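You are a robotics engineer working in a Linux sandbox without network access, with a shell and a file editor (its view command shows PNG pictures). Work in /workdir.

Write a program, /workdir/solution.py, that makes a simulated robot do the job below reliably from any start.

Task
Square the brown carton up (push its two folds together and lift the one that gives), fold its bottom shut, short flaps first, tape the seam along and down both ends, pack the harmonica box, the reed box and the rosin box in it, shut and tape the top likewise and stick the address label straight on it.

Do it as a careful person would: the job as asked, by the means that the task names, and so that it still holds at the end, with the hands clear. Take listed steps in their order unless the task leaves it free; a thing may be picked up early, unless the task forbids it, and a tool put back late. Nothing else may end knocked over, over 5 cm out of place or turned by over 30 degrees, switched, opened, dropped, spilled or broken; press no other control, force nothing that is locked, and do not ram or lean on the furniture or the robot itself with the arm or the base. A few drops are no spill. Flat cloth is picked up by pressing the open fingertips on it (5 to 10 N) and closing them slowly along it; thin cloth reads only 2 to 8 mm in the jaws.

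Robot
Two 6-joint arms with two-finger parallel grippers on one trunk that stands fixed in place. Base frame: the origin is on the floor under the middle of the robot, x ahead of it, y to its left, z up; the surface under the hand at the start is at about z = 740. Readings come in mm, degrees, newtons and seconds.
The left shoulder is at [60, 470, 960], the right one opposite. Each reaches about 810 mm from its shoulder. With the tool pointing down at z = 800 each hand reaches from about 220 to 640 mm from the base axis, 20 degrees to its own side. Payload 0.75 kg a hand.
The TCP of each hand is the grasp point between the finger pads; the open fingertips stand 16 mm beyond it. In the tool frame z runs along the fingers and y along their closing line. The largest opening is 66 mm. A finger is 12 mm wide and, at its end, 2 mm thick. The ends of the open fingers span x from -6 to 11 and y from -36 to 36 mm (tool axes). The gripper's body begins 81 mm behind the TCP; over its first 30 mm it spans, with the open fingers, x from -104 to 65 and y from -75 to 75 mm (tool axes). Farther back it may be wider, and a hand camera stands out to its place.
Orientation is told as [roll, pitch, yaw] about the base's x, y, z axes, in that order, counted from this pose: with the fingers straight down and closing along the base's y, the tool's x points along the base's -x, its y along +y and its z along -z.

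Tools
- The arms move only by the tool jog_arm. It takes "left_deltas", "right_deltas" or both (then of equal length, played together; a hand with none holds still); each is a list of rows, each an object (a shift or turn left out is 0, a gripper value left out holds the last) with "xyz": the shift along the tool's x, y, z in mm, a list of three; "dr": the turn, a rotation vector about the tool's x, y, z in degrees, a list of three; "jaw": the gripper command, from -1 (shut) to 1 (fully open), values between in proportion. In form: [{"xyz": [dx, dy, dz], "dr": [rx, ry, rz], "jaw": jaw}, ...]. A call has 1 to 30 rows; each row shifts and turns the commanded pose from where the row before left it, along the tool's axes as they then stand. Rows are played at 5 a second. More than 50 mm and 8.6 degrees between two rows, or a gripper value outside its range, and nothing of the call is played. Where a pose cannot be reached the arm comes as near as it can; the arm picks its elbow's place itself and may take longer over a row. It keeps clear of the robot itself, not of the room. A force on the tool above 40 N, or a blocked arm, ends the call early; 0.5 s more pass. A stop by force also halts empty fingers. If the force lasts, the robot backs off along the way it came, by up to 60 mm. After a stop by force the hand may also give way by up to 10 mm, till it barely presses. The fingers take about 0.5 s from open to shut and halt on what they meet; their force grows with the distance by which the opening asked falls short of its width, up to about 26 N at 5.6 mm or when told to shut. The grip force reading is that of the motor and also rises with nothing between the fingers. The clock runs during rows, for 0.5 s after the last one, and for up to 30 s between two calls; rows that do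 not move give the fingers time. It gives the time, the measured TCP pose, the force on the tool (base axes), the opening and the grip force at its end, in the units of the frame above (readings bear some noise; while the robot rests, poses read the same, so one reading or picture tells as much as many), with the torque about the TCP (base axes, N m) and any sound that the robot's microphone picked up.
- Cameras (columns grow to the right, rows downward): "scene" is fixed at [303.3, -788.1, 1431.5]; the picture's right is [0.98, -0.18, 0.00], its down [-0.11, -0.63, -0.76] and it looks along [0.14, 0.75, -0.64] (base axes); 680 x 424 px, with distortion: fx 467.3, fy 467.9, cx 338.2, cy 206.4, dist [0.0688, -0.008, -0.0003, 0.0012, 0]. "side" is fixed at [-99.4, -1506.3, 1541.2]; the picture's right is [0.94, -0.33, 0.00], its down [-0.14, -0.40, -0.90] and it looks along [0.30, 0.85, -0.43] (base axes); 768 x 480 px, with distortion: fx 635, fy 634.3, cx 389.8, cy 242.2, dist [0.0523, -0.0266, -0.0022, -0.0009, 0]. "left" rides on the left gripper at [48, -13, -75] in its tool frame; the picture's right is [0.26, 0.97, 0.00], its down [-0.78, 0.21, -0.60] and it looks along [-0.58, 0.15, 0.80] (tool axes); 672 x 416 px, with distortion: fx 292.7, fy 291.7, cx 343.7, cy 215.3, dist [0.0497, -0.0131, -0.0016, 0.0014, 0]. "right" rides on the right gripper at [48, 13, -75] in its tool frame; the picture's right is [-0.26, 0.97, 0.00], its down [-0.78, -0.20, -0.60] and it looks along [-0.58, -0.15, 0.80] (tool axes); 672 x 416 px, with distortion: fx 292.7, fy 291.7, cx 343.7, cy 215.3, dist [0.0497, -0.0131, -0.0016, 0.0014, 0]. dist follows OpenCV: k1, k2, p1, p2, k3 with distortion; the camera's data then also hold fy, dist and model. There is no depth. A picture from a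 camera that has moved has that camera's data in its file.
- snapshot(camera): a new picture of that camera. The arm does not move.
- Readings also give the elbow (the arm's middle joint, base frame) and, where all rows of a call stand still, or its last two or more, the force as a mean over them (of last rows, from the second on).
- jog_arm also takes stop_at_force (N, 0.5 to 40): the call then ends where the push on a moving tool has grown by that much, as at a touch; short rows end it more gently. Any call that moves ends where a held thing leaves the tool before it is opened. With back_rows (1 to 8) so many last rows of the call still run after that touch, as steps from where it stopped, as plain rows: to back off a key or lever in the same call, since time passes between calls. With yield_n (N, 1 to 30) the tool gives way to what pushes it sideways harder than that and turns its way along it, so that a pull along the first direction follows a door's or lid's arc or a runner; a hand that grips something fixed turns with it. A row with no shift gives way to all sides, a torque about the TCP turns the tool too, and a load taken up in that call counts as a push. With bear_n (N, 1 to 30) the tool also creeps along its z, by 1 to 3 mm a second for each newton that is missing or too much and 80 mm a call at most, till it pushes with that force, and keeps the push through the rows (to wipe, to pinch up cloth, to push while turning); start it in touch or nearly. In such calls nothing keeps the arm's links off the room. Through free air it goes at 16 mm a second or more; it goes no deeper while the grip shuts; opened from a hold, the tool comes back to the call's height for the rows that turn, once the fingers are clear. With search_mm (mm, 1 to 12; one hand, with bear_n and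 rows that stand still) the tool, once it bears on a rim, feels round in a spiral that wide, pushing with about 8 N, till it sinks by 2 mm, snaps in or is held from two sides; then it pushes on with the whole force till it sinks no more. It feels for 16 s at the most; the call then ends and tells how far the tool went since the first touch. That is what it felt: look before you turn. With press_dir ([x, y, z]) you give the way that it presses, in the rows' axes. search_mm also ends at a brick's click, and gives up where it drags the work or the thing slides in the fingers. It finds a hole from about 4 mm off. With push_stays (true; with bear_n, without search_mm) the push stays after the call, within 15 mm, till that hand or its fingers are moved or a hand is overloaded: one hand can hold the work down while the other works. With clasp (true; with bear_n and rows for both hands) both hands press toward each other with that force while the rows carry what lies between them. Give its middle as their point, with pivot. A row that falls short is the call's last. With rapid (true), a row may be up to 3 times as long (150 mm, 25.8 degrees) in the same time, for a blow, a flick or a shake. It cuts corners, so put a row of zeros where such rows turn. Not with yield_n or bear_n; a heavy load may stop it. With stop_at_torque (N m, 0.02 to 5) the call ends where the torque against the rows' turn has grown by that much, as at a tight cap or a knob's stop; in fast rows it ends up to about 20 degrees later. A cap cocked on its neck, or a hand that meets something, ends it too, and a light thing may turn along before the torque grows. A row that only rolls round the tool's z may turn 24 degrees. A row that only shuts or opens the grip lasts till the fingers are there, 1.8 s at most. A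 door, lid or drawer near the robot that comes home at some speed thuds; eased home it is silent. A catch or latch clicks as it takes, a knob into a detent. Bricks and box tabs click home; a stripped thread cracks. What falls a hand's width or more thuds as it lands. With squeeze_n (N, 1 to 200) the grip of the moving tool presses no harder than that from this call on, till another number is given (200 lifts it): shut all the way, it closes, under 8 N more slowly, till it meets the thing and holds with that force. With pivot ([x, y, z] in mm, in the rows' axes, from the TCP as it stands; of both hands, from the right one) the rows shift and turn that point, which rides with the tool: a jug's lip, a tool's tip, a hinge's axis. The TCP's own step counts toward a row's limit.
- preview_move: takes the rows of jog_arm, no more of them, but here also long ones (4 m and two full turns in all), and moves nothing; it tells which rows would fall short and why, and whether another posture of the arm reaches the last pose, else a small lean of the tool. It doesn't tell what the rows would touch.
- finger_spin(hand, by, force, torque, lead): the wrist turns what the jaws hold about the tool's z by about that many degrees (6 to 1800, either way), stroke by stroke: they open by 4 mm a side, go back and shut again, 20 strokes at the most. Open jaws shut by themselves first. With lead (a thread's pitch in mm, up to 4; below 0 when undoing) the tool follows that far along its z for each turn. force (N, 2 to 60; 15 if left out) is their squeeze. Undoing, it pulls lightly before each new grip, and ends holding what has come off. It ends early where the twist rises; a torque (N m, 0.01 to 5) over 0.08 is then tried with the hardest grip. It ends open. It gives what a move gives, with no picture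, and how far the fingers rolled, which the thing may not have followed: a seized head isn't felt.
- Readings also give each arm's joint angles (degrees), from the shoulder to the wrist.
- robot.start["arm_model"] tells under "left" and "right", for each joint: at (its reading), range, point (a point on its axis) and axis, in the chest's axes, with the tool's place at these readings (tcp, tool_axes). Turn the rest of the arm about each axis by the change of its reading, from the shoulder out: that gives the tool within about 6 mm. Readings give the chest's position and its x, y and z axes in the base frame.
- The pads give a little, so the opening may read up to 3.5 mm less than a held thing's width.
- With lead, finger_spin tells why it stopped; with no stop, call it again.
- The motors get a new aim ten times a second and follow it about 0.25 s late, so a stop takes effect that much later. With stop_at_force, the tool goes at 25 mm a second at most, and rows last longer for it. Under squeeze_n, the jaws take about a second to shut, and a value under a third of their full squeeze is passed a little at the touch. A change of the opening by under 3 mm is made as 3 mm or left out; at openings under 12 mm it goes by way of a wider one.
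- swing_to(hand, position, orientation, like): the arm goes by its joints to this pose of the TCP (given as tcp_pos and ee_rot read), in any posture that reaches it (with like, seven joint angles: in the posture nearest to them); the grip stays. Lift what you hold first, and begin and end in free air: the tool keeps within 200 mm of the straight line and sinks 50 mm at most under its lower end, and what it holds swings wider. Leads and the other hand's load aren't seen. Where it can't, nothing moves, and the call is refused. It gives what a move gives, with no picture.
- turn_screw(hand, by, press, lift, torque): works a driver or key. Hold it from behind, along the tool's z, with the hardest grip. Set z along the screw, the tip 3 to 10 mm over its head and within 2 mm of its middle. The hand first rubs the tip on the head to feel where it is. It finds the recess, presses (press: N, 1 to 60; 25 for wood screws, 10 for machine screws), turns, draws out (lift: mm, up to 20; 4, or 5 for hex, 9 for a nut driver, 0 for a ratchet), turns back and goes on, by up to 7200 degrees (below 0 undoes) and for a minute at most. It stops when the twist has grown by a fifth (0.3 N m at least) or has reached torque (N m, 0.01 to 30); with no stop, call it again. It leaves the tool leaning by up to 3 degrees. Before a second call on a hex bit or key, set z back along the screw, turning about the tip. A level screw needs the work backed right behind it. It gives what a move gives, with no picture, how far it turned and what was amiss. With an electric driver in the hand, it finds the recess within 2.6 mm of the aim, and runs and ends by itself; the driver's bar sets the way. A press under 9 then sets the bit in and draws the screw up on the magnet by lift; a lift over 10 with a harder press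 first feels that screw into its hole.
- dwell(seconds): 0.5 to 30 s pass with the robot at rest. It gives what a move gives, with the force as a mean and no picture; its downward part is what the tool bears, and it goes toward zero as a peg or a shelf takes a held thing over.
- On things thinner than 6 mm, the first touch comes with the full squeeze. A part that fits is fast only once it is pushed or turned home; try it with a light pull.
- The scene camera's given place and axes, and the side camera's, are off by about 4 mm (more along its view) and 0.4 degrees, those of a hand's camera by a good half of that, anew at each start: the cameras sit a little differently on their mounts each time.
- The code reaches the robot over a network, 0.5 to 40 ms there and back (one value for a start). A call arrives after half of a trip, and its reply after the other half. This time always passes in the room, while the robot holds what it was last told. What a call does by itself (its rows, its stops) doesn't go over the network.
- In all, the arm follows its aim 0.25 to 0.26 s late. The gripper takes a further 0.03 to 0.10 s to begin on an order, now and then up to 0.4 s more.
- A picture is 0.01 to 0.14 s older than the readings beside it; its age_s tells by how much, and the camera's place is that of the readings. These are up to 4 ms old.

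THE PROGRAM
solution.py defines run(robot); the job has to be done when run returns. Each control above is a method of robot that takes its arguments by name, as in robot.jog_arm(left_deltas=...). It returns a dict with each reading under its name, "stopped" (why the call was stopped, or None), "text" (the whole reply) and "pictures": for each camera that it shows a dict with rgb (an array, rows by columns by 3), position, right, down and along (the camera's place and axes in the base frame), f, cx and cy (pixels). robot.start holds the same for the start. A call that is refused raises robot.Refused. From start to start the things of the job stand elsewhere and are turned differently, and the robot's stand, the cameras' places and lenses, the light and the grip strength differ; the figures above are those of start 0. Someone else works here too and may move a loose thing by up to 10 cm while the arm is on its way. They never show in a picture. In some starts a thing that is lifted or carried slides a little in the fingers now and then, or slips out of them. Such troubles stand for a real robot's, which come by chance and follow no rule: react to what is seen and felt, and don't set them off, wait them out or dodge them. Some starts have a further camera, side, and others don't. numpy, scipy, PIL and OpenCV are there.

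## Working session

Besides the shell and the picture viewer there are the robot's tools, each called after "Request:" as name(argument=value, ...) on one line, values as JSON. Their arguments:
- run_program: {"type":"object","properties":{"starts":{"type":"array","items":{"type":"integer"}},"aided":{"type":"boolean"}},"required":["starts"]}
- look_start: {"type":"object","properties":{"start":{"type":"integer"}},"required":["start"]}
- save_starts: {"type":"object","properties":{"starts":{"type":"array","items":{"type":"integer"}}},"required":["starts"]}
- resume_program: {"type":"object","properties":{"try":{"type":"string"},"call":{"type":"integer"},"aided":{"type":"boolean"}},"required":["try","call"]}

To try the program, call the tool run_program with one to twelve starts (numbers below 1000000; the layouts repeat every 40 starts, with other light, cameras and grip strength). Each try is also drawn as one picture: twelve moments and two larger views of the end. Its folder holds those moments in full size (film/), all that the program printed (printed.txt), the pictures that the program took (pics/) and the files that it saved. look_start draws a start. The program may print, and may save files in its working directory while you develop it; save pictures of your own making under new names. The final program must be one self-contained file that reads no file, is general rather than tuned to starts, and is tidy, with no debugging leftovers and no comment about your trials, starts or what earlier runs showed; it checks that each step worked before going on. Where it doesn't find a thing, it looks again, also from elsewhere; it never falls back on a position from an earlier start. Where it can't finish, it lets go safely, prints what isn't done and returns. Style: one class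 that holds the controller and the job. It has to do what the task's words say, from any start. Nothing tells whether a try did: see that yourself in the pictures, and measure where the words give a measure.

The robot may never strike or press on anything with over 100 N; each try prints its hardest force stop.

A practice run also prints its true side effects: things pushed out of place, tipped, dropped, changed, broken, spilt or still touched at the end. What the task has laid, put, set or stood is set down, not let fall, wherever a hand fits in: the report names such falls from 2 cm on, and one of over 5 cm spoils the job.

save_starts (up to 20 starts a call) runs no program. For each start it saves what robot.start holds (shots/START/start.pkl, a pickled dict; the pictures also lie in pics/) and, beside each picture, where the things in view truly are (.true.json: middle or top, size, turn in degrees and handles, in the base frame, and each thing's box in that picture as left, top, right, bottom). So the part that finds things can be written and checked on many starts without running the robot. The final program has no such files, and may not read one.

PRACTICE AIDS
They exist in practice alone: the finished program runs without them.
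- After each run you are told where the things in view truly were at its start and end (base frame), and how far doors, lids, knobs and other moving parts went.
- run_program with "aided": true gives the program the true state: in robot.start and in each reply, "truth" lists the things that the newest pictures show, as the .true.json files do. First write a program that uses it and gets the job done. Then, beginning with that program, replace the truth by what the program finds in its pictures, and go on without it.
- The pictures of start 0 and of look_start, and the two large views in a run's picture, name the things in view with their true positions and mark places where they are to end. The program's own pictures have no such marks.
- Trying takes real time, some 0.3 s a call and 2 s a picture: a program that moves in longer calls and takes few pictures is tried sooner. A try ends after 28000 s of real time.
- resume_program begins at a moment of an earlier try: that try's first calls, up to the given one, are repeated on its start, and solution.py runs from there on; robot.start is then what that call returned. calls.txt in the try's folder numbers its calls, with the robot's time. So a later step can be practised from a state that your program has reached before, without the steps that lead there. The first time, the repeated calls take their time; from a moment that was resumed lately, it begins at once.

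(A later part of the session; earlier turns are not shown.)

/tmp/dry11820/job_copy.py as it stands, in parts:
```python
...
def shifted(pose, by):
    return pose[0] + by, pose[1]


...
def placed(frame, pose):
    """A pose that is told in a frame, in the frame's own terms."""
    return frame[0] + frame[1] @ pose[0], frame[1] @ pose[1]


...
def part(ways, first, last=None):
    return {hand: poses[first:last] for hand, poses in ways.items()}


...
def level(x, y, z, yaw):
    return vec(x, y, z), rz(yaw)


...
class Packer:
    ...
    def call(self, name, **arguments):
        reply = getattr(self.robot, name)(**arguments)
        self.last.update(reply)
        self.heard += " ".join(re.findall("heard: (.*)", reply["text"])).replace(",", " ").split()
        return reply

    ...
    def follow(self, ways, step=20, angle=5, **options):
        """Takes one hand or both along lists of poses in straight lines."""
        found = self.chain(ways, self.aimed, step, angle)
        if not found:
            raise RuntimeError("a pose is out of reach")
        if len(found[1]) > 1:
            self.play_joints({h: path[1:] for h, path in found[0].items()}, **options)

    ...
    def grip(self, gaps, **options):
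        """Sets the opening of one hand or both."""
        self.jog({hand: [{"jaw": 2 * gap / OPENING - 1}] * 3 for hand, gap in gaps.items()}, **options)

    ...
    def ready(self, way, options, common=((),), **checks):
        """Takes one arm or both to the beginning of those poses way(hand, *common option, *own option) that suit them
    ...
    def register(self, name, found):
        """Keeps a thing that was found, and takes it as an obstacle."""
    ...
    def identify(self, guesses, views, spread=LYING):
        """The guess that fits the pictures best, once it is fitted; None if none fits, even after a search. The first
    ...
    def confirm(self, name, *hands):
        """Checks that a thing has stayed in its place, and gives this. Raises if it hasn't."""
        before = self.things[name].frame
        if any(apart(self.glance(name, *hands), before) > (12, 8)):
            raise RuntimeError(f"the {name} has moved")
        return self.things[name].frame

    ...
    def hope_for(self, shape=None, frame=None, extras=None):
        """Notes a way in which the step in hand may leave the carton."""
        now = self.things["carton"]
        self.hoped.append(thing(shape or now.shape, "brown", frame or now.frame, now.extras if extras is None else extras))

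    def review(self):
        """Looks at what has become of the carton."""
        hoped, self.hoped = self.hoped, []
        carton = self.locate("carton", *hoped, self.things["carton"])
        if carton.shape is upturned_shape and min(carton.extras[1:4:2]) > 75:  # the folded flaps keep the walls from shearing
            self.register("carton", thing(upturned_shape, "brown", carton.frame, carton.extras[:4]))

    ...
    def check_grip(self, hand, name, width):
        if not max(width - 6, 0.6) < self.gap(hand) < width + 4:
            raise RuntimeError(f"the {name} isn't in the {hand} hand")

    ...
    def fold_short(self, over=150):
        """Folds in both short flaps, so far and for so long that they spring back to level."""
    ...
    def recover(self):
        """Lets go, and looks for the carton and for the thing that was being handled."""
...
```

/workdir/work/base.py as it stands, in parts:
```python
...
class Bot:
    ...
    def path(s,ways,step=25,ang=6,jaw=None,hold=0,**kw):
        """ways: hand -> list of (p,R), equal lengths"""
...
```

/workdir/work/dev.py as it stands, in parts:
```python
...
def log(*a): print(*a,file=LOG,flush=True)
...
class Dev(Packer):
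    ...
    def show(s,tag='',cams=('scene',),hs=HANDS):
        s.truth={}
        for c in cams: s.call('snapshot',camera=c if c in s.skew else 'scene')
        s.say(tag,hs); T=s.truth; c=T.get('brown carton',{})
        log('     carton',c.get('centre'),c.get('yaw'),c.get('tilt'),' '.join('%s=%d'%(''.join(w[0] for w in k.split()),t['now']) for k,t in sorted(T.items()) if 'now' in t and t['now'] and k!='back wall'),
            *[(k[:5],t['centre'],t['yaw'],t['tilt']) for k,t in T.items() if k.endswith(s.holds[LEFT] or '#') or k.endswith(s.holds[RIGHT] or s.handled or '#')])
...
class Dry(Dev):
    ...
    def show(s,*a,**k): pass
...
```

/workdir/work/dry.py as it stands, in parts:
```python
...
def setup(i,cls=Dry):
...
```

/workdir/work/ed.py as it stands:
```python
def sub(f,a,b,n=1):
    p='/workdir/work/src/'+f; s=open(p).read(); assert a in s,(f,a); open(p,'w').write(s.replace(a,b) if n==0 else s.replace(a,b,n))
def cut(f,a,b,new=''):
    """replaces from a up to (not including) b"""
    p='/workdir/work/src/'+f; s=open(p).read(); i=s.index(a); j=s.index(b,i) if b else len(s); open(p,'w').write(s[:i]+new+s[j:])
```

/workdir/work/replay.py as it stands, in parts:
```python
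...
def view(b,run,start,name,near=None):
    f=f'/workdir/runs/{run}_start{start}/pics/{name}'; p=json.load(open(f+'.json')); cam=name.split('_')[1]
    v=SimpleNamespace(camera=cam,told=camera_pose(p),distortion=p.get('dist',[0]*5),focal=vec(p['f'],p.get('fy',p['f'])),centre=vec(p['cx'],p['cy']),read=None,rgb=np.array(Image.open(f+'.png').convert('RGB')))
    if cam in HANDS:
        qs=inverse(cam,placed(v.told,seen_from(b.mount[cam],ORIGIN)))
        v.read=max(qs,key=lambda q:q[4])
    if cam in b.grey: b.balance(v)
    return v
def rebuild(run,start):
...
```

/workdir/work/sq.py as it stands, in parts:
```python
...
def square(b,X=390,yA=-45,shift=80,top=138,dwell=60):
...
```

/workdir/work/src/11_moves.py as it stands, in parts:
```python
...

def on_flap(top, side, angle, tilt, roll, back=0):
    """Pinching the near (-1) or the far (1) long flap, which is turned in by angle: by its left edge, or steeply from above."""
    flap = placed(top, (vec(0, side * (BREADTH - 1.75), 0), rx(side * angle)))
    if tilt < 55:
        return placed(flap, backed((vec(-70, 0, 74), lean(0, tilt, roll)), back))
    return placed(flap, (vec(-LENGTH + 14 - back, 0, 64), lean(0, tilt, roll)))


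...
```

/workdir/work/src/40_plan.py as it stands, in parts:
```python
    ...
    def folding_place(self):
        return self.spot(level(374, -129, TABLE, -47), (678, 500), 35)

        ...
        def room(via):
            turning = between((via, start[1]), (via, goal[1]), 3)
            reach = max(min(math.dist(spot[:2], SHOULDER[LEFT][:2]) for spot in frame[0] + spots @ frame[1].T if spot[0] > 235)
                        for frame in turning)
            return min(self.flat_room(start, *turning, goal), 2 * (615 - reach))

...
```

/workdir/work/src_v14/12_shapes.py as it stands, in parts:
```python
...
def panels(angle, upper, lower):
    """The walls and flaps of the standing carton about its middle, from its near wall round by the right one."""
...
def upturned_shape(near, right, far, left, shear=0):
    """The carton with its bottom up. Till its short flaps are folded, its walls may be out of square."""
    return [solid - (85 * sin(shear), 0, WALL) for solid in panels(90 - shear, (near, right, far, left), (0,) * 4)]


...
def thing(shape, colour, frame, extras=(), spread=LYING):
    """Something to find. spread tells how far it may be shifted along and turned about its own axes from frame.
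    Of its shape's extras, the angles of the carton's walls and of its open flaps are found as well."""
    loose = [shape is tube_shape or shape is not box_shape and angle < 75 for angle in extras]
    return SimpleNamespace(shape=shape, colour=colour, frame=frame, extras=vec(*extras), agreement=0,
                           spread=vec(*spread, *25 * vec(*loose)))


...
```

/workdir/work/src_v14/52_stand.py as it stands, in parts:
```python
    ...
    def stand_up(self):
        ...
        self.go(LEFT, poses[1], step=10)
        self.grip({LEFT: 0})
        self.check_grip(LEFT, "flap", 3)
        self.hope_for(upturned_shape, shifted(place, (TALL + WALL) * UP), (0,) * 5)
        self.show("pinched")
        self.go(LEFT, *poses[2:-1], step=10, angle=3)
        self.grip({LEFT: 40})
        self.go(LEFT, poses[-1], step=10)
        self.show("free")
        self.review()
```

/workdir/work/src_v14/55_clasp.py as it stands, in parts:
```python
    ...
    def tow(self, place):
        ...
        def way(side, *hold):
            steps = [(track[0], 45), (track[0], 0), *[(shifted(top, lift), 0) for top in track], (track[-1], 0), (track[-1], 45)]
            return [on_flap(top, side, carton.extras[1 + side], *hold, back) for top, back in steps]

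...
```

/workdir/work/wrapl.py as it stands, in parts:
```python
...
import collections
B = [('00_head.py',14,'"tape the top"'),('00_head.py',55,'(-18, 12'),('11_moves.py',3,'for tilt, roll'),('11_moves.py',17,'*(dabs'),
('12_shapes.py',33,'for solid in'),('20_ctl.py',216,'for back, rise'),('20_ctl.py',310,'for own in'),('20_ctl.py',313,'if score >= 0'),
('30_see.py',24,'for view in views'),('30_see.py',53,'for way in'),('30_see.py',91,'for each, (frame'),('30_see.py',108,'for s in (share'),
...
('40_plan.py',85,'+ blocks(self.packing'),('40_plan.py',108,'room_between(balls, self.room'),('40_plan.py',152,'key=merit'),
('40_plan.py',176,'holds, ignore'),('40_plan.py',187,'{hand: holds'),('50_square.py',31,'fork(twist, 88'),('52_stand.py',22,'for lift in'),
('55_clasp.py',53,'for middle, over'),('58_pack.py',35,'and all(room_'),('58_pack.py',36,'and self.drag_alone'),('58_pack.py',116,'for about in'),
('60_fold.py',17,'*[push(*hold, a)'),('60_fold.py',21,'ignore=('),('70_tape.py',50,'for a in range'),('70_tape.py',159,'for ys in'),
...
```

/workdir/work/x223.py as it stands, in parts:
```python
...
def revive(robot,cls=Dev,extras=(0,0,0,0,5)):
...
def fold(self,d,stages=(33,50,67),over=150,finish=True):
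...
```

Request:
resume_program(try="085_start223", call=269, aided=true)

```text
start 223: the program ran to its end; ended at 588 s after 31 calls; force stops 0; side effects: post carton left bottom is still touched; post carton right bottom is still touched; picture: runs/086_start223/film.png
truly, at the start (base frame, mm): brown carton middle [405.0, -160.0, 742.0], turned -97.0 degrees; harmonica box middle [375.0, 202.0, 755.0], turned 177.0 degrees; brown carton inside top [361.0, -155.0, 828.0], turned -97.0 degrees; reed box middle [357.0, 57.0, 753.0], turned -93.0 degrees; rosin box middle [447.0, 56.0, 754.0], turned 113.0 degrees; address label middle [531.0, 84.0, 815.0], turned -87.0 degrees; brown carton back wall middle [385.0, -329.0, 752.0], turned to 178.0 degrees (shut 90.0, open 0.0); brown carton back top flap middle [478.0, -340.0, 752.0], turned to 0.0 degrees (shut 90.0, open 0.0); brown carton front top flap middle [498.0, -172.0, 742.0], turned to 0.0 degrees (shut 90.0, open 0.0); brown carton left wall middle [409.0, -126.0, 749.0], turned to 2.0 degrees (shut 90.0, open 0.0); brown carton right wall middle [380.0, -364.0, 745.0], turned to 2.0 degrees (shut 90.0, open 0.0); brown carton left top flap middle [499.0, -136.0, 749.0], turned to 0.0 degrees (shut 90.0, open 0.0); brown carton right top flap middle [470.0, -375.0, 745.0], turned to -0.0 degrees (shut 90.0, open 0.0); brown carton back bottom flap middle [292.0, -318.0, 752.0], turned to 0.0 degrees (shut 90.0, open 0.0); brown carton front bottom flap middle [312.0, -149.0, 742.0], turned to 0.0 degrees (shut 90.0, open 0.0); brown carton left bottom flap middle [320.0, -115.0, 749.0], turned to 0.0 degrees (shut 90.0, open 0.0)
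truly, at the end (base frame, mm): brown carton middle [315.0, -183.0, 876.0], turned -46.0 degrees; harmonica box middle [528.0, 281.0, 755.0], turned 0.0 degrees; brown carton inside top [377.0, -122.0, 921.0], turned -46.0 degrees; address label middle [531.0, 84.0, 815.0], turned -87.0 degrees; brown carton left bottom flap middle [315.0, -60.0, 892.0], turned to 135.4 degrees (shut 90.0, open 0.0); brown carton right bottom flap middle [446.0, -192.0, 890.0], turned to 141.3 degrees (shut 90.0, open 0.0); brown carton right wall middle [465.0, -212.0, 876.0], turned to 87.7 degrees (shut 90.0, open 0.0); brown carton left wall middle [295.0, -37.0, 876.0], turned to 87.7 degrees (shut 90.0, open 0.0); brown carton right top flap middle [464.0, -212.0, 787.0], turned to 0.0 degrees (shut 90.0, open 0.0); brown carton back wall middle [444.0, -66.0, 876.0], turned to 92.3 degrees (shut 90.0, open 0.0); brown carton left top flap middle [295.0, -37.0, 787.0], turned to -0.0 degrees (shut 90.0, open 0.0); brown carton front bottom flap middle [314.0, -183.0, 970.0], turned to -1.5 degrees (shut 90.0, open 0.0); brown carton back bottom flap middle [445.0, -66.0, 970.0], turned to -1.5 degrees (shut 90.0, open 0.0); brown carton back top flap middle [443.0, -67.0, 783.0], turned to 2.1 degrees (shut 90.0, open 0.0); brown carton front top flap middle [315.0, -183.0, 783.0], turned to -0.4 degrees (shut 90.0, open 0.0); label feeder middle [557.0, 86.0, 777.0], turned -87.0 degrees
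truly, parts that move: brown carton back wall turns from 90 (shut) to 0 (open) degrees: 178 at the start, 45 to 178 on the way, 92.3 at the end; brown carton back top flap turns from 90 (shut) to 0 (open) degrees: 0 at the start, 0 to 2.1 on the way, 2.1 at the end; brown carton front top flap turns from 90 (shut) to 0 (open) degrees: 0 at the start, -0.4 to 1 on the way, -0.4 at the end; brown carton left wall turns from 90 (shut) to 0 (open) degrees: 2 at the start, 2 to 135 on the way, 87.7 at the end; brown carton right wall turns from 90 (shut) to 0 (open) degrees: 2 at the start, 2 to 135 on the way, 87.7 at the end; brown carton left top flap turns from 90 (shut) to 0 (open) degrees: 0 at the start, 0 to 0 on the way, -0 at the end; brown carton right top flap turns from 90 (shut) to 0 (open) degrees: -0 at the start, -0 to -0 on the way, 0 at the end; brown carton back bottom flap turns from 90 (shut) to 0 (open) degrees: 0 at the start, -2.7 to 0 on the way, -1.5 at the end
```

```bash
cd /workdir && cut -c1-210 runs/086_start223/log.txt
```

```text
   chosen ('left', (-47.36257955577992, 48, 470, 0)) score 35
   chosen ('right', (32.363516183614095, 35, 470, 45)) score 35
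    case1/4 carton upturn (374,-123,-46) [ 0.3  0.  -0.1 -0.   6.1] err [ 2.1 -4.9 -0.8] [ 1.  1.  1.  1. -1.] a0.71 tilt 90 
a #9 L p[ 186   74 1140] e[-1  0 -1] F[-1  0 -4] g65.7 R p[ 199 -250 1195] e[0 0 1] F[1 4 5] g66.0
     carton [312.0, -183.0, 876.0] -46.0 90 bbf=0 fbf=0 ftf=1 lw=83 rw=83
b #11 L p[ 187   74 1146] e[0 0 5] F[0 0 0] g65.7 R p[ 198 -251 1193] e[-1 -1 -1] F[0 2 1] g66.0
     carton [312.0, -183.0, 876.0] -46.0 90 bbf=0 fbf=0 ftf=1 lw=83 rw=83
   chosen ('left', (10, 42, 180)) ('right', (10, 30, 180)) score 14
phi 17 #18 L p[288 -37 992] e[-4  2  0] F[-6 11  0] g0.0 R p[ 464 -222  993] e[ 4 -5 -2] F[13  1  1] g0.0
     carton [312.0, -183.0, 876.0] -46.0 90 bbf=0 fbf=0 ftf=1 lbf=11 lw=83 rbf=10 rw=83
phi 33 #20 L p[298 -51 987] e[-6  0  2] F[-7 12  0] g0.0 R p[ 455 -214  988] e[  7 -10   1] F[12  0  3] g0.0
     carton [312.0, -183.0, 876.0] -46.0 90 bbf=0 fbf=0 ftf=1 lbf=27 lw=83 rbf=21 rw=83
phi 50 #22 L p[309 -67 979] e[-9 -1  0] F[-7 12 -1] g0.0 R p[ 445 -204  981] e[ 10 -15   1] F[10 -2  1] g0.0
     carton [312.0, -185.0, 876.0] -46.0 90 bbf=0 fbf=-1 ftf=1 lbf=45 lw=85 rbf=35 rw=85
phi 67 #24 L p[320 -79 971] e[-9 -2  3] F[-8 11  3] g0.0 R p[ 436 -194  970] e[ 12 -16   2] F[13 -2  2] g0.0
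     carton [313.0, -187.0, 876.0] -46.0 90 bbf=-1 fbf=-2 ftf=1 lbf=59 lw=86 rbf=52 rw=86
phi 83 #26 L p[328 -84 959] e[-4 -3  9] F[-6  8  2] g0.0 R p[ 431 -187  957] e[ 11 -13   7] F[ 4 -4  7] g0.0
     carton [315.0, -187.0, 876.0] -46.0 90 bbf=-1 fbf=-2 ftf=0 lbf=72 lw=87 rbf=70 rw=87
phi 150 #31 L p[323 -69 895] e[ 3 -1  8] F[-6 12  0] g0.0 R p[ 428 -182  890] e[-5  6  3] F[7 6 1] g0.0
     carton [315.0, -183.0, 876.0] -46.0 90 bbf=-1 btf=2 fbf=-1 lbf=135 lw=87 rbf=141 rw=87
```

```bash
cd /workdir && cat > solution.py <<'E'
import sys; sys.path.insert(0,'/workdir/work')
from x223 import *
def run(robot):
    b=revive(robot)
    fold(b,35,finish=False)
E
```

```text
(no output)
```

Request:
resume_program(try="085_start223", call=269, aided=true)

```text
start 223: the program crashed; ended at 556 s after 25 calls; force stops 1, the hardest at 40 N; side effects: post carton left bottom is still touched; post carton right bottom is still touched; post carton back bottom is still touched; picture: runs/087_start223/film.png
truly, at the start (base frame, mm): brown carton middle [405.0, -160.0, 742.0], turned -97.0 degrees; harmonica box middle [375.0, 202.0, 755.0], turned 177.0 degrees; brown carton inside top [361.0, -155.0, 828.0], turned -97.0 degrees; reed box middle [357.0, 57.0, 753.0], turned -93.0 degrees; rosin box middle [447.0, 56.0, 754.0], turned 113.0 degrees; address label middle [531.0, 84.0, 815.0], turned -87.0 degrees; brown carton back wall middle [385.0, -329.0, 752.0], turned to 178.0 degrees (shut 90.0, open 0.0); brown carton back top flap middle [478.0, -340.0, 752.0], turned to 0.0 degrees (shut 90.0, open 0.0); brown carton front top flap middle [498.0, -172.0, 742.0], turned to 0.0 degrees (shut 90.0, open 0.0); brown carton left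 wall middle [409.0, -126.0, 749.0], turned to 2.0 degrees (shut 90.0, open 0.0); brown carton right wall middle [380.0, -364.0, 745.0], turned to 2.0 degrees (shut 90.0, open 0.0); brown carton left top flap middle [499.0, -136.0, 749.0], turned to 0.0 degrees (shut 90.0, open 0.0); brown carton right top flap middle [470.0, -375.0, 745.0], turned to -0.0 degrees (shut 90.0, open 0.0); brown carton back bottom flap middle [292.0, -318.0, 752.0], turned to 0.0 degrees (shut 90.0, open 0.0); brown carton front bottom flap middle [312.0, -149.0, 742.0], turned to 0.0 degrees (shut 90.0, open 0.0); brown carton left bottom flap middle [320.0, -115.0, 749.0], turned to 0.0 degrees (shut 90.0, open 0.0)
truly, at the end (base frame, mm): brown carton middle [328.0, -215.0, 876.0], turned -26.0 degrees; harmonica box middle [528.0, 281.0, 755.0], turned 0.0 degrees; brown carton inside top [366.0, -137.0, 921.0], turned -26.0 degrees; address label middle [531.0, 84.0, 815.0], turned -87.0 degrees; brown carton right bottom flap middle [451.0, -176.0, 951.0], turned to 49.6 degrees (shut 90.0, open 0.0); brown carton left bottom flap middle [295.0, -105.0, 939.0], turned to 68.4 degrees (shut 90.0, open 0.0); brown carton right wall middle [480.0, -191.0, 876.0], turned to 86.7 degrees (shut 90.0, open 0.0); brown carton left wall middle [260.0, -86.0, 876.0], turned to 86.7 degrees (shut 90.0, open 0.0); brown carton front bottom flap middle [327.0, -216.0, 970.0], turned to -2.5 degrees (shut 90.0, open 0.0); brown carton back bottom flap middle [412.0, -62.0, 970.0], turned to -0.5 degrees (shut 90.0, open 0.0); brown carton back wall middle [412.0, -62.0, 876.0], turned to 93.3 degrees (shut 90.0, open 0.0); brown carton right top flap middle [480.0, -191.0, 787.0], turned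 to 0.0 degrees (shut 90.0, open 0.0); brown carton left top flap middle [260.0, -86.0, 787.0], turned to -0.0 degrees (shut 90.0, open 0.0); brown carton front top flap middle [329.0, -213.0, 783.0], turned to 1.9 degrees (shut 90.0, open 0.0); brown carton back top flap middle [412.0, -62.0, 783.0], turned to -0.6 degrees (shut 90.0, open 0.0); label feeder middle [557.0, 86.0, 777.0], turned -87.0 degrees
truly, parts that move: brown carton back wall turns from 90 (shut) to 0 (open) degrees: 178 at the start, 88.8 to 178 on the way, 93.3 at the end; brown carton back top flap turns from 90 (shut) to 0 (open) degrees: 0 at the start, -0.6 to 0.1 on the way, -0.6 at the end; brown carton front top flap turns from 90 (shut) to 0 (open) degrees: 0 at the start, 0 to 2.9 on the way, 1.9 at the end; brown carton left wall turns from 90 (shut) to 0 (open) degrees: 2 at the start, 2 to 91.2 on the way, 86.7 at the end; brown carton right wall turns from 90 (shut) to 0 (open) degrees: 2 at the start, 2 to 91.2 on the way, 86.7 at the end; brown carton left top flap turns from 90 (shut) to 0 (open) degrees: 0 at the start, 0 to 0 on the way, -0 at the end; brown carton right top flap turns from 90 (shut) to 0 (open) degrees: -0 at the start, -0 to -0 on the way, 0 at the end; brown carton back bottom flap turns from 90 (shut) to 0 (open) degrees: 0 at the start, -0.5 to 0.4 on the way, -0.5 at the end
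Traceback (most recent call last):
  File "solution.py", line 5, in run
    fold(b,35,finish=False)
    ~~~~^^^^^^^^^^^^^^^^^^^
  File "/workdir/work/x223.py", line 32, in fold
    self.follow(part(ways, k, k+1), step=8)
    ~~~~~~~~~~~^^^^^^^^^^^^^^^^^^^^^^^^^^^^
  File "/workdir/runs/087_start223/job_copy.py", line 746, in follow
    self.play_joints({h: path[1:] for h, path in found[0].items()}, **options)
    ~~~~~~~~~~~~~~~~^^^^^^^^^^^^^^^^^^^^^^^^^^^^^^^^^^^^^^^^^^^^^^^^^^^^^^^^^^
  File "/workdir/runs/087_start223/job_copy.py", line 700, in play_joints
    self.jog(rows, **options)
    ~~~~~~~~^^^^^^^^^^^^^^^^^
  File "/workdir/runs/087_start223/job_copy.py", line 712, in jog
    raise RuntimeError("a move was stopped: " + stopped)
RuntimeError: a move was stopped: stopped in row 3 (right hand): the force on the tool passed its limit at 40 N (the readings are from after the stop); the commanded pose is now the measured one
```

```bash
cd /workdir && cut -c1-160 runs/087_start223/log.txt | tail -13
```

```text
    case1/4 carton upturn (374,-123,-46) [ 0.3  0.  -0.1 -0.   6.1] err [ 2.1 -4.8 -0.8] [ 1.  1.  1.  1. -1.] a0.73 tilt 90 
   chosen ('left', (10, 42, 180)) ('right', (10, 30, 180)) score 12
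phi 17 #15 L p[262 -62 993] e[-5  1  1] F[-4 10 -2] g0.0 R p[ 490 -200  989] e[ 5 -7 -5] F[16  4  2] g0.0
     carton [326.0, -205.0, 876.0] -30.0 90 bbf=0 btf=0 fbf=0 lbf=6 lw=83 rbf=5 rw=83
phi 33 #17 L p[267 -78 988] e[-12  -3   3] F[-6 11  0] g0.0 R p[ 482 -192  984] e[  8 -12  -3] F[16  3  2] g0.0
     carton [326.0, -205.0, 876.0] -30.0 90 bbf=0 btf=0 fbf=0 lbf=18 lw=83 rbf=17 rw=83
phi 50 #19 L p[276 -95 981] e[-17  -5   2] F[-6  8  0] g0.0 R p[ 470 -180  979] e[ 10 -14   0] F[13  1  1] g0.0
     carton [334.0, -212.0, 876.0] -25.0 90 bbf=0 fbf=-1 ftf=0 lbf=37 lw=89 rbf=28 rw=89
phi 67 #21 L p[ 292 -102  972] e[-19  -8   4] F[-8  9  0] g0.0 R p[ 454 -176  969] e[ 12 -14   1] F[16  1  1] g0.0
     carton [334.0, -214.0, 876.0] -25.0 90 bbf=0 fbf=-1 ftf=1 lbf=55 lw=91 rbf=45 rw=91
phi 83 #23 L p[ 297 -106  971] e[-25 -15  21] F[-8 -2 16] g0.0 R p[ 446 -177  966] e[ 15 -13  16] F[17  0 13] g0.0
     carton [328.0, -215.0, 876.0] -26.0 90 bbf=0 fbf=-1 ftf=2 lbf=59 lw=89 rbf=52 rw=89
  STOP #25 stopped in row 3 (right hand): the force on the tool passed its limit at 40 N (the readings are from after the stop); the commanded pose is now the m
```

```bash
cd /workdir/work && python3 - <<'E'
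from ed import *
sub('12_shapes.py','''    return [solid - (85 * sin(shear), 0, WALL) for solid in panels(90 - shear, (near, right, far, left), (0,) * 4)]''',
'''    return [solid - sheared(shear) - WALL * UP for solid in panels(90 - shear, (near, right, far, left), (0,) * 4)]''')
sub('11_moves.py','''def on_flap(top, side, angle, tilt, roll, back=0):
    """Pinching the near (-1) or the far (1) long flap, which is turned in by angle: by its left edge, or steeply from above."""
    flap = placed(top, (vec(0, side * (BREADTH - 1.75), 0), rx(side * angle)))''','''def sheared(shear):
    """How far the standing carton's far wall is off its place when the walls are out of square."""
    return 85 * vec(sin(shear), cos(shear) - 1, 0)


def on_flap(top, side, angle, tilt, roll, back=0, shear=0):
    """Pinching the near (-1) or the far (1) long flap, which is turned in by angle: by its left edge, or steeply from above."""
    flap = placed(top, (side * (sheared(shear) + (0, BREADTH - 1.75, 0)), rx(side * angle)))''')
sub('55_clasp.py','''            return [on_flap(top, side, carton.extras[1 + side], *hold, back) for top, back in steps]''','''            return [on_flap(top, side, carton.extras[1 + side], *hold, back, *carton.extras[4:]) for top, back in steps]''')
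sub('52_stand.py','''        self.show("free")
        self.review()
''','''        self.show("free")
        self.review()

    def true_up(self, over=None, seconds=4):
        """Takes the standing carton by its two long flaps and shears it beyond square, so that it springs back to square."""
        top, (near, _, far, _, shear) = self.things["carton"].frame, self.things["carton"].extras
        over = over or -math.copysign(20, shear)

        def way(hand, *hold):
            frame, angle = placed(top, level(0, 0, 0, 90 + 90 * SIDE[hand])), far if hand == LEFT else near
            steps = [(45, shear), *[(0, s) for s in np.linspace(shear, over, 5)], (0, over / 2), (0, 0), (45, 0)]
            return [on_flap(frame, 1, angle, *hold, *step) for step in steps]

        self.grip({hand: 36 for hand in HANDS})
        ways, _ = self.ready(way, {hand: list(itertools.product((85, 75, 50, 30), (0, 180))) for hand in HANDS},
                             ignore=("carton",))
        self.confirm("carton")
        self.follow(part(ways, 1, 2), step=8)
        self.grip({hand: 0 for hand in HANDS})
        for hand in HANDS:
            self.check_grip(hand, "flap", 3)
        self.hope_for(extras=(0,) * 5)
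        self.follow(part(ways, 2, -3), step=8)
        self.call("dwell", seconds=seconds)
        self.show("over")
        self.follow(part(ways, -3, -1), step=8, hold=1)
        self.show("back")
        self.grip({hand: 36 for hand in HANDS})
        self.follow(part(ways, -1), step=10)
        self.review()
''')
E
cat > ../solution.py <<'E'
import sys; sys.path.insert(0,'/workdir/work')
from x223 import *
def run(robot):
    b=revive(robot)
    for over,sec in ((-5,2),(-15,2),(-25,2),(-35,2),(20,2),(30,2),(-30,10)):
        log('over',over,sec); b.true_up(over,sec)
E
cat > t223b.py <<'E'
from dry import *
for i in (1,14,23,39):
    b=setup(i); b.register('carton',thing(upturned_shape,'brown',shifted(b.folding_place(),(TALL+WALL)*UP),(0,0,0,0,5)))
    for n in ITEMS: b.room.pop(n)
    for s,o in ((5,-30),(-5,30),(30,-40),(-30,40),(55,-44)):
        b.register('carton',thing(upturned_shape,'brown',shifted(b.folding_place(),(TALL+WALL)*UP),(0,0,0,0,s))); b.notes=[]
        try: b.true_up(o); print(i,s,b.notes[0])
        except Exception as e: print(i,s,e,b.notes[:6])
E
python3 t223b.py | cut -c1-400
```

```text
1 5 chosen ('left', (30, 0)) ('right', (30, 180)) score 13
1 -5 chosen ('left', (75, 0)) ('right', (30, 180)) score 16
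1 30 chosen ('left', (30, 0)) ('right', (30, 180)) score 11
1 -30 chosen ('left', (75, 0)) ('right', (30, 180)) score 16
1 55 there is no room or reach for the next move ["WHY left (50, 0) ['q4 -36..-19 q5 22..34 q6 25..45 q3>64 q2<34 shelf 81 first 2', 'q4 143..160 q5 -34..-22 q6 -154..-134 q3>64 q2<34 shelf 81 first 2']", "WHY left (50, 180) ['q4 -36..-19 q5 22..34 q6 -154..-134 q3>64 q2<34 shelf 81 first -11', 'q4 143..160 q5 -34..-22 q6 25..45 q3>64 q2<34 shelf 81 first -11']", "WHY left (75, 180) ['q4 -148..-13
14 5 chosen ('left', (30, 0)) ('right', (30, 180)) score 13
14 -5 chosen ('left', (75, 0)) ('right', (30, 180)) score 16
14 30 chosen ('left', (30, 0)) ('right', (30, 180)) score 11
14 -30 chosen ('left', (75, 0)) ('right', (30, 180)) score 16
14 55 there is no room or reach for the next move ["WHY left (50, 0) ['q4 -37..-20 q5 22..34 q6 26..46 q3>65 q2<33 shelf 81 first 2', 'q4 142..159 q5 -34..-22 q6 -153..-133 q3>65 q2<33 shelf 81 first 2']", "WHY left (30, 0) ['q4 -10..-6 q5 50..77 q6 12..20 q3>20 q2<53 shelf 81 first 11', 'q4 169..173 q5 -77..-50 q6 -167..-159 q3>20 q2<53 shelf 81 first 11']", "WHY left (30, 180) ['q4 -10..-6 q5 50
23 5 chosen ('left', (30, 0)) ('right', (30, 180)) score 13
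23 -5 chosen ('left', (75, 0)) ('right', (30, 180)) score 16
23 30 chosen ('left', (30, 0)) ('right', (30, 180)) score 11
23 -30 chosen ('left', (75, 0)) ('right', (30, 180)) score 16
23 55 there is no room or reach for the next move ["WHY left (50, 0) ['q4 -36..-19 q5 22..34 q6 25..45 q3>64 q2<34 shelf 81 first 2', 'q4 143..160 q5 -34..-22 q6 -154..-134 q3>64 q2<34 shelf 81 first 2']", "WHY left (50, 180) ['q4 -36..-19 q5 22..34 q6 -154..-134 q3>64 q2<34 shelf 81 first -11', 'q4 143..160 q5 -34..-22 q6 25..45 q3>64 q2<34 shelf 81 first -11']", "WHY left (75, 180) ['q4 -148..-1
39 5 chosen ('left', (30, 0)) ('right', (30, 180)) score 13
39 -5 chosen ('left', (75, 0)) ('right', (30, 180)) score 16
39 30 chosen ('left', (30, 0)) ('right', (30, 180)) score 11
39 -30 chosen ('left', (75, 0)) ('right', (30, 180)) score 16
39 55 there is no room or reach for the next move ["WHY left (50, 0) ['q4 -36..-19 q5 22..34 q6 25..45 q3>64 q2<34 shelf 81 first 2', 'q4 143..160 q5 -34..-22 q6 -154..-134 q3>64 q2<34 shelf 81 first 2']", "WHY left (50, 180) ['q4 -36..-19 q5 22..34 q6 -154..-134 q3>64 q2<34 shelf 81 first -11', 'q4 143..160 q5 -34..-22 q6 25..45 q3>64 q2<34 shelf 81 first -11']", "WHY left (75, 180) ['q4 -148..-1
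```

Request:
resume_program(try="085_start223", call=269, aided=true)

```text
start 223: the program crashed; ended at 575 s after 38 calls; force stops 0; side effects: post carton front bottom is still touched; picture: runs/088_start223/film.png
truly, at the start (base frame, mm): brown carton middle [405.0, -160.0, 742.0], turned -97.0 degrees; harmonica box middle [375.0, 202.0, 755.0], turned 177.0 degrees; brown carton inside top [361.0, -155.0, 828.0], turned -97.0 degrees; reed box middle [357.0, 57.0, 753.0], turned -93.0 degrees; rosin box middle [447.0, 56.0, 754.0], turned 113.0 degrees; address label middle [531.0, 84.0, 815.0], turned -87.0 degrees; brown carton back wall middle [385.0, -329.0, 752.0], turned to 178.0 degrees (shut 90.0, open 0.0); brown carton back top flap middle [478.0, -340.0, 752.0], turned to 0.0 degrees (shut 90.0, open 0.0); brown carton front top flap middle [498.0, -172.0, 742.0], turned to 0.0 degrees (shut 90.0, open 0.0); brown carton left wall middle [409.0, -126.0, 749.0], turned to 2.0 degrees (shut 90.0, open 0.0); brown carton right wall middle [380.0, -364.0, 745.0], turned to 2.0 degrees (shut 90.0, open 0.0); brown carton left top flap middle [499.0, -136.0, 749.0], turned to 0.0 degrees (shut 90.0, open 0.0); brown carton right top flap middle [470.0, -375.0, 745.0], turned to -0.0 degrees (shut 90.0, open 0.0); brown carton back bottom flap middle [292.0, -318.0, 752.0], turned to 0.0 degrees (shut 90.0, open 0.0); brown carton front bottom flap middle [312.0, -149.0, 742.0], turned to 0.0 degrees (shut 90.0, open 0.0); brown carton left bottom flap middle [320.0, -115.0, 749.0], turned to 0.0 degrees (shut 90.0, open 0.0)
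truly, at the end (base frame, mm): brown carton middle [318.0, -187.0, 876.0], turned -47.0 degrees; harmonica box middle [528.0, 281.0, 755.0], turned 0.0 degrees; brown carton inside top [382.0, -128.0, 921.0], turned -47.0 degrees; address label middle [531.0, 84.0, 815.0], turned -87.0 degrees; brown carton front bottom flap middle [319.0, -186.0, 970.0], turned to 1.3 degrees (shut 90.0, open 0.0); brown carton left bottom flap middle [308.0, -50.0, 966.0], turned to 0.6 degrees (shut 90.0, open 0.0); brown carton right bottom flap middle [473.0, -229.0, 966.0], turned to 0.0 degrees (shut 90.0, open 0.0); brown carton left wall middle [308.0, -49.0, 876.0], turned to 80.2 degrees (shut 90.0, open 0.0); brown carton back bottom flap middle [463.0, -92.0, 970.0], turned to 1.2 degrees (shut 90.0, open 0.0); brown carton right wall middle [473.0, -229.0, 876.0], turned to 80.2 degrees (shut 90.0, open 0.0); brown carton back wall middle [463.0, -91.0, 876.0], turned to 99.8 degrees (shut 90.0, open 0.0); brown carton left top flap middle [308.0, -49.0, 787.0], turned to -0.0 degrees (shut 90.0, open 0.0); brown carton front top flap middle [318.0, -186.0, 783.0], turned to 0.6 degrees (shut 90.0, open 0.0); brown carton right top flap middle [473.0, -229.0, 787.0], turned to 0.0 degrees (shut 90.0, open 0.0); brown carton back top flap middle [463.0, -92.0, 783.0], turned to 0.5 degrees (shut 90.0, open 0.0); label feeder middle [557.0, 86.0, 777.0], turned -87.0 degrees
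truly, parts that move: brown carton back wall turns from 90 (shut) to 0 (open) degrees: 178 at the start, 86.8 to 178 on the way, 99.8 at the end; brown carton back top flap turns from 90 (shut) to 0 (open) degrees: 0 at the start, 0 to 0.5 on the way, 0.5 at the end; brown carton front top flap turns from 90 (shut) to 0 (open) degrees: 0 at the start, 0 to 1 on the way, 0.6 at the end; brown carton left wall turns from 90 (shut) to 0 (open) degrees: 2 at the start, 2 to 93.2 on the way, 80.2 at the end; brown carton right wall turns from 90 (shut) to 0 (open) degrees: 2 at the start, 2 to 93.2 on the way, 80.2 at the end; brown carton left top flap turns from 90 (shut) to 0 (open) degrees: 0 at the start, 0 to 0 on the way, -0 at the end; brown carton right top flap turns from 90 (shut) to 0 (open) degrees: -0 at the start, -0 to -0 on the way, 0 at the end; brown carton back bottom flap turns from 90 (shut) to 0 (open) degrees: 0 at the start, -0.1 to 1.3 on the way, 1.2 at the end
Traceback (most recent call last):
  File "solution.py", line 6, in run
    log('over',over,sec); b.true_up(over,sec)
                          ~~~~~~~~~^^^^^^^^^^
  File "/workdir/runs/088_start223/job_copy.py", line 1635, in true_up
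    self.check_grip(hand, "flap", 3)
    ~~~~~~~~~~~~~~~^^^^^^^^^^^^^^^^^
  File "/workdir/runs/088_start223/job_copy.py", line 1781, in check_grip
    raise RuntimeError(f"the {name} isn't in the {hand} hand")
RuntimeError: the flap isn't in the left hand
```

```bash
cd /workdir && grep -v "470" runs/088_start223/log.txt | cut -c1-150
```

```text
    case1/4 carton upturn (374,-123,-46) [ 0.3  0.  -0.1 -0.   6.1] err [ 2.  -4.9 -0.7] [ 1.  1.  1.  1. -1.] a0.74 tilt 90 
over -5 2
   chosen ('left', (30, 0)) ('right', (30, 180)) score 14
    case2/2 carton upturn (374,-123,-46) [ 0.3  0.  -0.1 -0.   6.1] err [ 2.7  2.4 -0.3] [ 1.  1. -0. -0.  0.] a0.72 tilt 90 
over #18 L p[ 388  -14 1006] e[ 2 -1  4] F[ 6 -9  4] g2.7 R p[ 367 -241 1000] e[ 0  1 -1] F[-7 -1  0] g2.4
     carton [323.0, -193.0, 878.0] -46.0 90 bbf=1 btf=0 fbf=0 ftf=0 lw=93 rw=93
back #20 L p[ 391  -18 1006] e[0 0 4] F[-3  6 -1] g2.7 R p[ 361 -236 1000] e[-1  1 -2] F[8 3 0] g2.4
     carton [317.0, -188.0, 877.0] -46.0 90 bbf=1 btf=0 fbf=0 ftf=0 lw=89 rw=89
    case3/4 carton upturn (379,-129,-47) [ 0.8  0.   1.2 -0.   0.9] err [-3.5  1.9  0. ] [ 1.  1.  1.  1. -1.] a0.69 tilt 90 
over -15 2
   chosen ('left', (75, 0)) ('right', (30, 180)) score 15
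    case4/2 carton upturn (379,-129,-47) [ 0.8  0.   1.2 -0.   0.9] err [-2.5  8.5  0.3] [ 1.  1. -1.  1. -0.] a0.75 tilt 90 BAD
```

```bash
cd /workdir/work && python3 - <<'E'
from ed import *
sub('52_stand.py','itertools.product((85, 75, 50, 30), (0, 180))','itertools.product((45, 30, 15), (0, 180))')
sub('52_stand.py','over = over or -math.copysign(20, shear)','over, seconds = over or -np.clip(shear, -35, 35), seconds or min(abs(shear), 30)')
sub('52_stand.py','over=None, seconds=4','over=None, seconds=None')
E
cat > ../solution.py <<'E'
import sys; sys.path.insert(0,'/workdir/work')
from x223 import *
def run(robot):
    b=revive(robot)
    for over,sec in ((None,None),(50,30),(None,None),(None,None),(-40,30),(None,None)):
        log('over',over,sec)
        try: b.true_up(over,sec)
        except RuntimeError as e: log('ERR',e); b.recover()
    b.fold_short()
E
cat > t223b.py <<'E'
from dry import *
for i in (23,):
    b=setup(i); b.register('carton',thing(upturned_shape,'brown',shifted(b.folding_place(),(TALL+WALL)*UP),(0,0,0,0,5)))
    for n in ITEMS: b.room.pop(n)
    for by in ((0,0),(35,0),(-35,0),(0,35),(0,-35)):
      r=[]
      for s in (5,-5,15,-15,30,-30,45,-45,55):
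        b.register('carton',thing(upturned_shape,'brown',shifted(b.folding_place(),(*by,TALL+WALL)),(0,0,0,0,s))); b.notes=[]
        try: b.true_up(); r.append((s,b.notes[0][-2:]))
        except Exception as e: r.append((s,'no'))
      print(by,r)
E
python3 t223b.py | cut -c1-400
```

```text
(0, 0) [(5, '13'), (-5, '15'), (15, '14'), (-15, '15'), (30, '14'), (-30, '14'), (45, '12'), (-45, '14'), (55, ' 8')]
(35, 0) [(5, '14'), (-5, '15'), (15, '14'), (-15, '15'), (30, '13'), (-30, '14'), (45, ' 8'), (-45, ' 9'), (55, ' 8')]
(-35, 0) [(5, '17'), (-5, '18'), (15, '14'), (-15, '16'), (30, '14'), (-30, '14'), (45, '14'), (-45, '14'), (55, ' 9')]
(0, 35) [(5, '18'), (-5, '18'), (15, '15'), (-15, '18'), (30, '14'), (-30, '14'), (45, '14'), (-45, '14'), (55, ' 9')]
(0, -35) [(5, '14'), (-5, '15'), (15, '14'), (-15, '15'), (30, ' 8'), (-30, ' 8'), (45, ' 8'), (-45, ' 8'), (55, ' 8')]
```

Request:
resume_program(try="085_start223", call=269, aided=true)

```text
start 223: the program crashed; ended at 661 s after 81 calls; force stops 0; side effects: post carton back bottom is still touched; post carton front bottom is still touched; picture: runs/089_start223/film.png
truly, at the start (base frame, mm): brown carton middle [405.0, -160.0, 742.0], turned -97.0 degrees; harmonica box middle [375.0, 202.0, 755.0], turned 177.0 degrees; brown carton inside top [361.0, -155.0, 828.0], turned -97.0 degrees; reed box middle [357.0, 57.0, 753.0], turned -93.0 degrees; rosin box middle [447.0, 56.0, 754.0], turned 113.0 degrees; address label middle [531.0, 84.0, 815.0], turned -87.0 degrees; brown carton back wall middle [385.0, -329.0, 752.0], turned to 178.0 degrees (shut 90.0, open 0.0); brown carton back top flap middle [478.0, -340.0, 752.0], turned to 0.0 degrees (shut 90.0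, open 0.0); brown carton front top flap middle [498.0, -172.0, 742.0], turned to 0.0 degrees (shut 90.0, open 0.0); brown carton left wall middle [409.0, -126.0, 749.0], turned to 2.0 degrees (shut 90.0, open 0.0); brown carton right wall middle [380.0, -364.0, 745.0], turned to 2.0 degrees (shut 90.0, open 0.0); brown carton left top flap middle [499.0, -136.0, 749.0], turned to 0.0 degrees (shut 90.0, open 0.0); brown carton right top flap middle [470.0, -375.0, 745.0], turned to -0.0 degrees (shut 90.0, open 0.0); brown carton back bottom flap middle [292.0, -318.0, 752.0], turned to 0.0 degrees (shut 90.0, open 0.0); brown carton front bottom flap middle [312.0, -149.0, 742.0], turned to 0.0 degrees (shut 90.0, open 0.0); brown carton left bottom flap middle [320.0, -115.0, 749.0], turned to 0.0 degrees (shut 90.0, open 0.0)
truly, at the end (base frame, mm): brown carton middle [319.0, -184.0, 877.0], turned -47.0 degrees; harmonica box middle [528.0, 281.0, 755.0], turned 0.0 degrees; brown carton inside top [382.0, -125.0, 921.0], turned -47.0 degrees; address label middle [531.0, 84.0, 815.0], turned -87.0 degrees; brown carton front bottom flap middle [320.0, -183.0, 971.0], turned to 1.9 degrees (shut 90.0, open 0.0); brown carton back bottom flap middle [447.0, -68.0, 971.0], turned to 0.7 degrees (shut 90.0, open 0.0); brown carton right bottom flap middle [466.0, -215.0, 967.0], turned to -0.1 degrees (shut 90.0, open 0.0); brown carton left bottom flap middle [300.0, -36.0, 967.0], turned to -0.0 degrees (shut 90.0, open 0.0); brown carton back wall middle [447.0, -67.0, 877.0], turned to 90.8 degrees (shut 90.0, open 0.0); brown carton right wall middle [466.0, -215.0, 877.0], turned to 89.2 degrees (shut 90.0, open 0.0); brown carton left wall middle [300.0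, -36.0, 877.0], turned to 89.2 degrees (shut 90.0, open 0.0); brown carton front top flap middle [318.0, -184.0, 783.0], turned to -0.1 degrees (shut 90.0, open 0.0); brown carton back top flap middle [446.0, -68.0, 783.0], turned to 1.4 degrees (shut 90.0, open 0.0); brown carton right top flap middle [466.0, -215.0, 787.0], turned to 0.0 degrees (shut 90.0, open 0.0); brown carton left top flap middle [300.0, -36.0, 787.0], turned to -0.0 degrees (shut 90.0, open 0.0); label feeder middle [557.0, 86.0, 777.0], turned -87.0 degrees
truly, parts that move: brown carton back wall turns from 90 (shut) to 0 (open) degrees: 178 at the start, 86.1 to 178 on the way, 90.8 at the end; brown carton back top flap turns from 90 (shut) to 0 (open) degrees: 0 at the start, 0 to 1.4 on the way, 1.4 at the end; brown carton front top flap turns from 90 (shut) to 0 (open) degrees: 0 at the start, -0.1 to 1.1 on the way, -0.1 at the end; brown carton left wall turns from 90 (shut) to 0 (open) degrees: 2 at the start, 2 to 93.9 on the way, 89.2 at the end; brown carton right wall turns from 90 (shut) to 0 (open) degrees: 2 at the start, 2 to 93.9 on the way, 89.2 at the end; brown carton left top flap turns from 90 (shut) to 0 (open) degrees: 0 at the start, 0 to 0 on the way, -0 at the end; brown carton right top flap turns from 90 (shut) to 0 (open) degrees: -0 at the start, -0 to -0 on the way, 0 at the end; brown carton back bottom flap turns from 90 (shut) to 0 (open) degrees: 0 at the start, -0.1 to 2.3 on the way, 0.7 at the end
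Traceback (most recent call last):
  File "solution.py", line 7, in run
    try: b.true_up(over,sec)
         ~~~~~~~~~^^^^^^^^^^
  File "/workdir/runs/089_start223/job_copy.py", line 1638, in true_up
    self.call("dwell", seconds=seconds)
    ~~~~~~~~~^^^^^^^^^^^^^^^^^^^^^^^^^^
  File "/workdir/work/dev.py", line 58, in call
    s.n+=1; r=super().call(name,**k)
              ~~~~~~~~~~~~^^^^^^^^^^
  File "/workdir/runs/089_start223/job_copy.py", line 658, in call
    reply = getattr(self.robot, name)(**arguments)
Refused: 0.22673385362004161 is not a number from 0.5 to 30
```

```bash
cd /workdir && grep -v "470" runs/089_start223/log.txt | grep -v "/2 carton\|^over #\|^back #" | cut -c1-150
```

```text
    case1/4 carton upturn (374,-123,-46) [ 0.3  0.  -0.1 -0.   6.1] err [ 2.  -4.9 -0.7] [ 1.  1.  1.  1. -1.] a0.74 tilt 90 
over None None
   chosen ('left', (30, 0)) ('right', (15, 180)) score 14
     carton [324.0, -194.0, 877.0] -46.0 90 bbf=0 btf=0 fbf=0 ftf=0 lw=93 rw=93
     carton [318.0, -189.0, 876.0] -46.0 90 bbf=1 btf=0 fbf=0 ftf=0 lw=89 rw=89
    case3/4 carton upturn (380,-129,-46) [ 0.9  0.   1.2 -0.   0.3] err [-3.2  2.2 -0.6] [ 1.  1.  1.  1. -1.] a0.70 tilt 90 
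over 50 30
   chosen ('left', (45, 180)) ('right', (15, 180)) score 6
     carton [297.0, -119.0, 877.0] -47.0 90 bbf=2 btf=0 fbf=1 ftf=0 lw=39 rbf=0 rw=39
     carton [316.0, -187.0, 877.0] -47.0 90 bbf=1 btf=1 fbf=1 ftf=1 lw=88 rbf=0 rw=88
    case5/4 carton upturn (379,-129,-47) [ 1.3 -0.1  1.5 -0.   1.5] err [-2.9  2.4 -0.2] [ 1.  1.  0.  1. -1.] a0.69 tilt 90 
over None None
   chosen ('left', (30, 180)) ('right', (15, 180)) score 11
     carton [317.0, -186.0, 876.0] -47.0 90 bbf=1 btf=1 fbf=2 ftf=0 lw=89 rbf=0 rw=89
     carton [318.0, -186.0, 876.0] -47.0 90 bbf=0 btf=1 fbf=2 ftf=0 lw=89 rbf=0 rw=89
    case7/4 carton upturn (381,-126,-47) [ 1.4 -0.1  0.9 -0.   0.3] err [-4.   1.8 -0.6] [ 1.  1. -0.  0. -1.] a0.67 tilt 90 
over None None
   chosen ('left', (30, 0)) ('right', (15, 180)) score 11
```

```bash
cd /workdir/work && python3 - <<'E'
from ed import *
cut('52_stand.py','    def true_up(self','        self.grip({hand: 36 for hand in HANDS})\n        ways, _','''    def true_up(self):
        """Takes the standing carton by its two long flaps and shears it back to square."""
        top, (near, _, far, _, shear) = self.things["carton"].frame, self.things["carton"].extras

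        def way(hand, *hold):
            frame, angle = placed(top, level(0, 0, 0, 90 + 90 * SIDE[hand])), far if hand == LEFT else near
            steps = [(45, shear), *[(0, left) for left in np.linspace(shear, 0, 4)], (45, 0)]
            return [on_flap(frame, 1, angle, *hold, *step) for step in steps]

''')
E
sed -n '/def true_up/,$p' src/52_stand.py; cat ed.py
cat > t223.py <<'E'
from replay import *
b=rebuild('085',223)
pl=b.folding_place()
V=[view(b,'085',223,n) for n in ('321_left','323_right','324_scene','325_side')]
for sh in (0,30,45,55,65,75,-45,-55,-65):
    t0=time.time(); G=thing(upturned_shape,'brown',shifted(pl,(TALL+WALL)*UP),(0,0,0,0,sh))
    g=b.identify([G],V); print(sh,g and (fr(g.frame),g.extras,round(g.agreement,2)),round(time.time()-t0,1))
E
python3 t223.py
```

```text
    def true_up(self):
        """Takes the standing carton by its two long flaps and shears it back to square."""
        top, (near, _, far, _, shear) = self.things["carton"].frame, self.things["carton"].extras

        def way(hand, *hold):
            frame, angle = placed(top, level(0, 0, 0, 90 + 90 * SIDE[hand])), far if hand == LEFT else near
            steps = [(45, shear), *[(0, left) for left in np.linspace(shear, 0, 4)], (45, 0)]
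            return [on_flap(frame, 1, angle, *hold, *step) for step in steps]

        self.grip({hand: 36 for hand in HANDS})
        ways, _ = self.ready(way, {hand: list(itertools.product((45, 30, 15), (0, 180))) for hand in HANDS},
                             ignore=("carton",))
        self.confirm("carton")
        self.follow(part(ways, 1, 2), step=8)
        self.grip({hand: 0 for hand in HANDS})
        for hand in HANDS:
            self.check_grip(hand, "flap", 3)
        self.hope_for(extras=(0,) * 5)
        self.follow(part(ways, 2, -3), step=8)
        self.call("dwell", seconds=seconds)
        self.show("over")
        self.follow(part(ways, -3, -1), step=8, hold=1)
        self.show("back")
        self.grip({hand: 36 for hand in HANDS})
        self.follow(part(ways, -1), step=10)
        self.review()
def sub(f,a,b,n=1):
    p='/workdir/work/src/'+f; s=open(p).read(); assert a in s,(f,a); open(p,'w').write(s.replace(a,b) if n==0 else s.replace(a,b,n))
def cut(f,a,b,new=''):
    """replaces from a up to (not including) b"""
    p='/workdir/work/src/'+f; s=open(p).read(); i=s.index(a); j=s.index(b,i) if b else len(s); open(p,'w').write(s[:i]+new+s[j:])
0 None 2.7
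30 ('(387,-86,-118)', array([-6.3, -2.3,  1. ,  0.5, 28.5]), np.float64(0.57)) 1.4
45 None 2.6
55 None 2.6
65 None 2.5
75 None 2.6
-45 None 2.6
-55 None 2.6
-65 None 2.6
```

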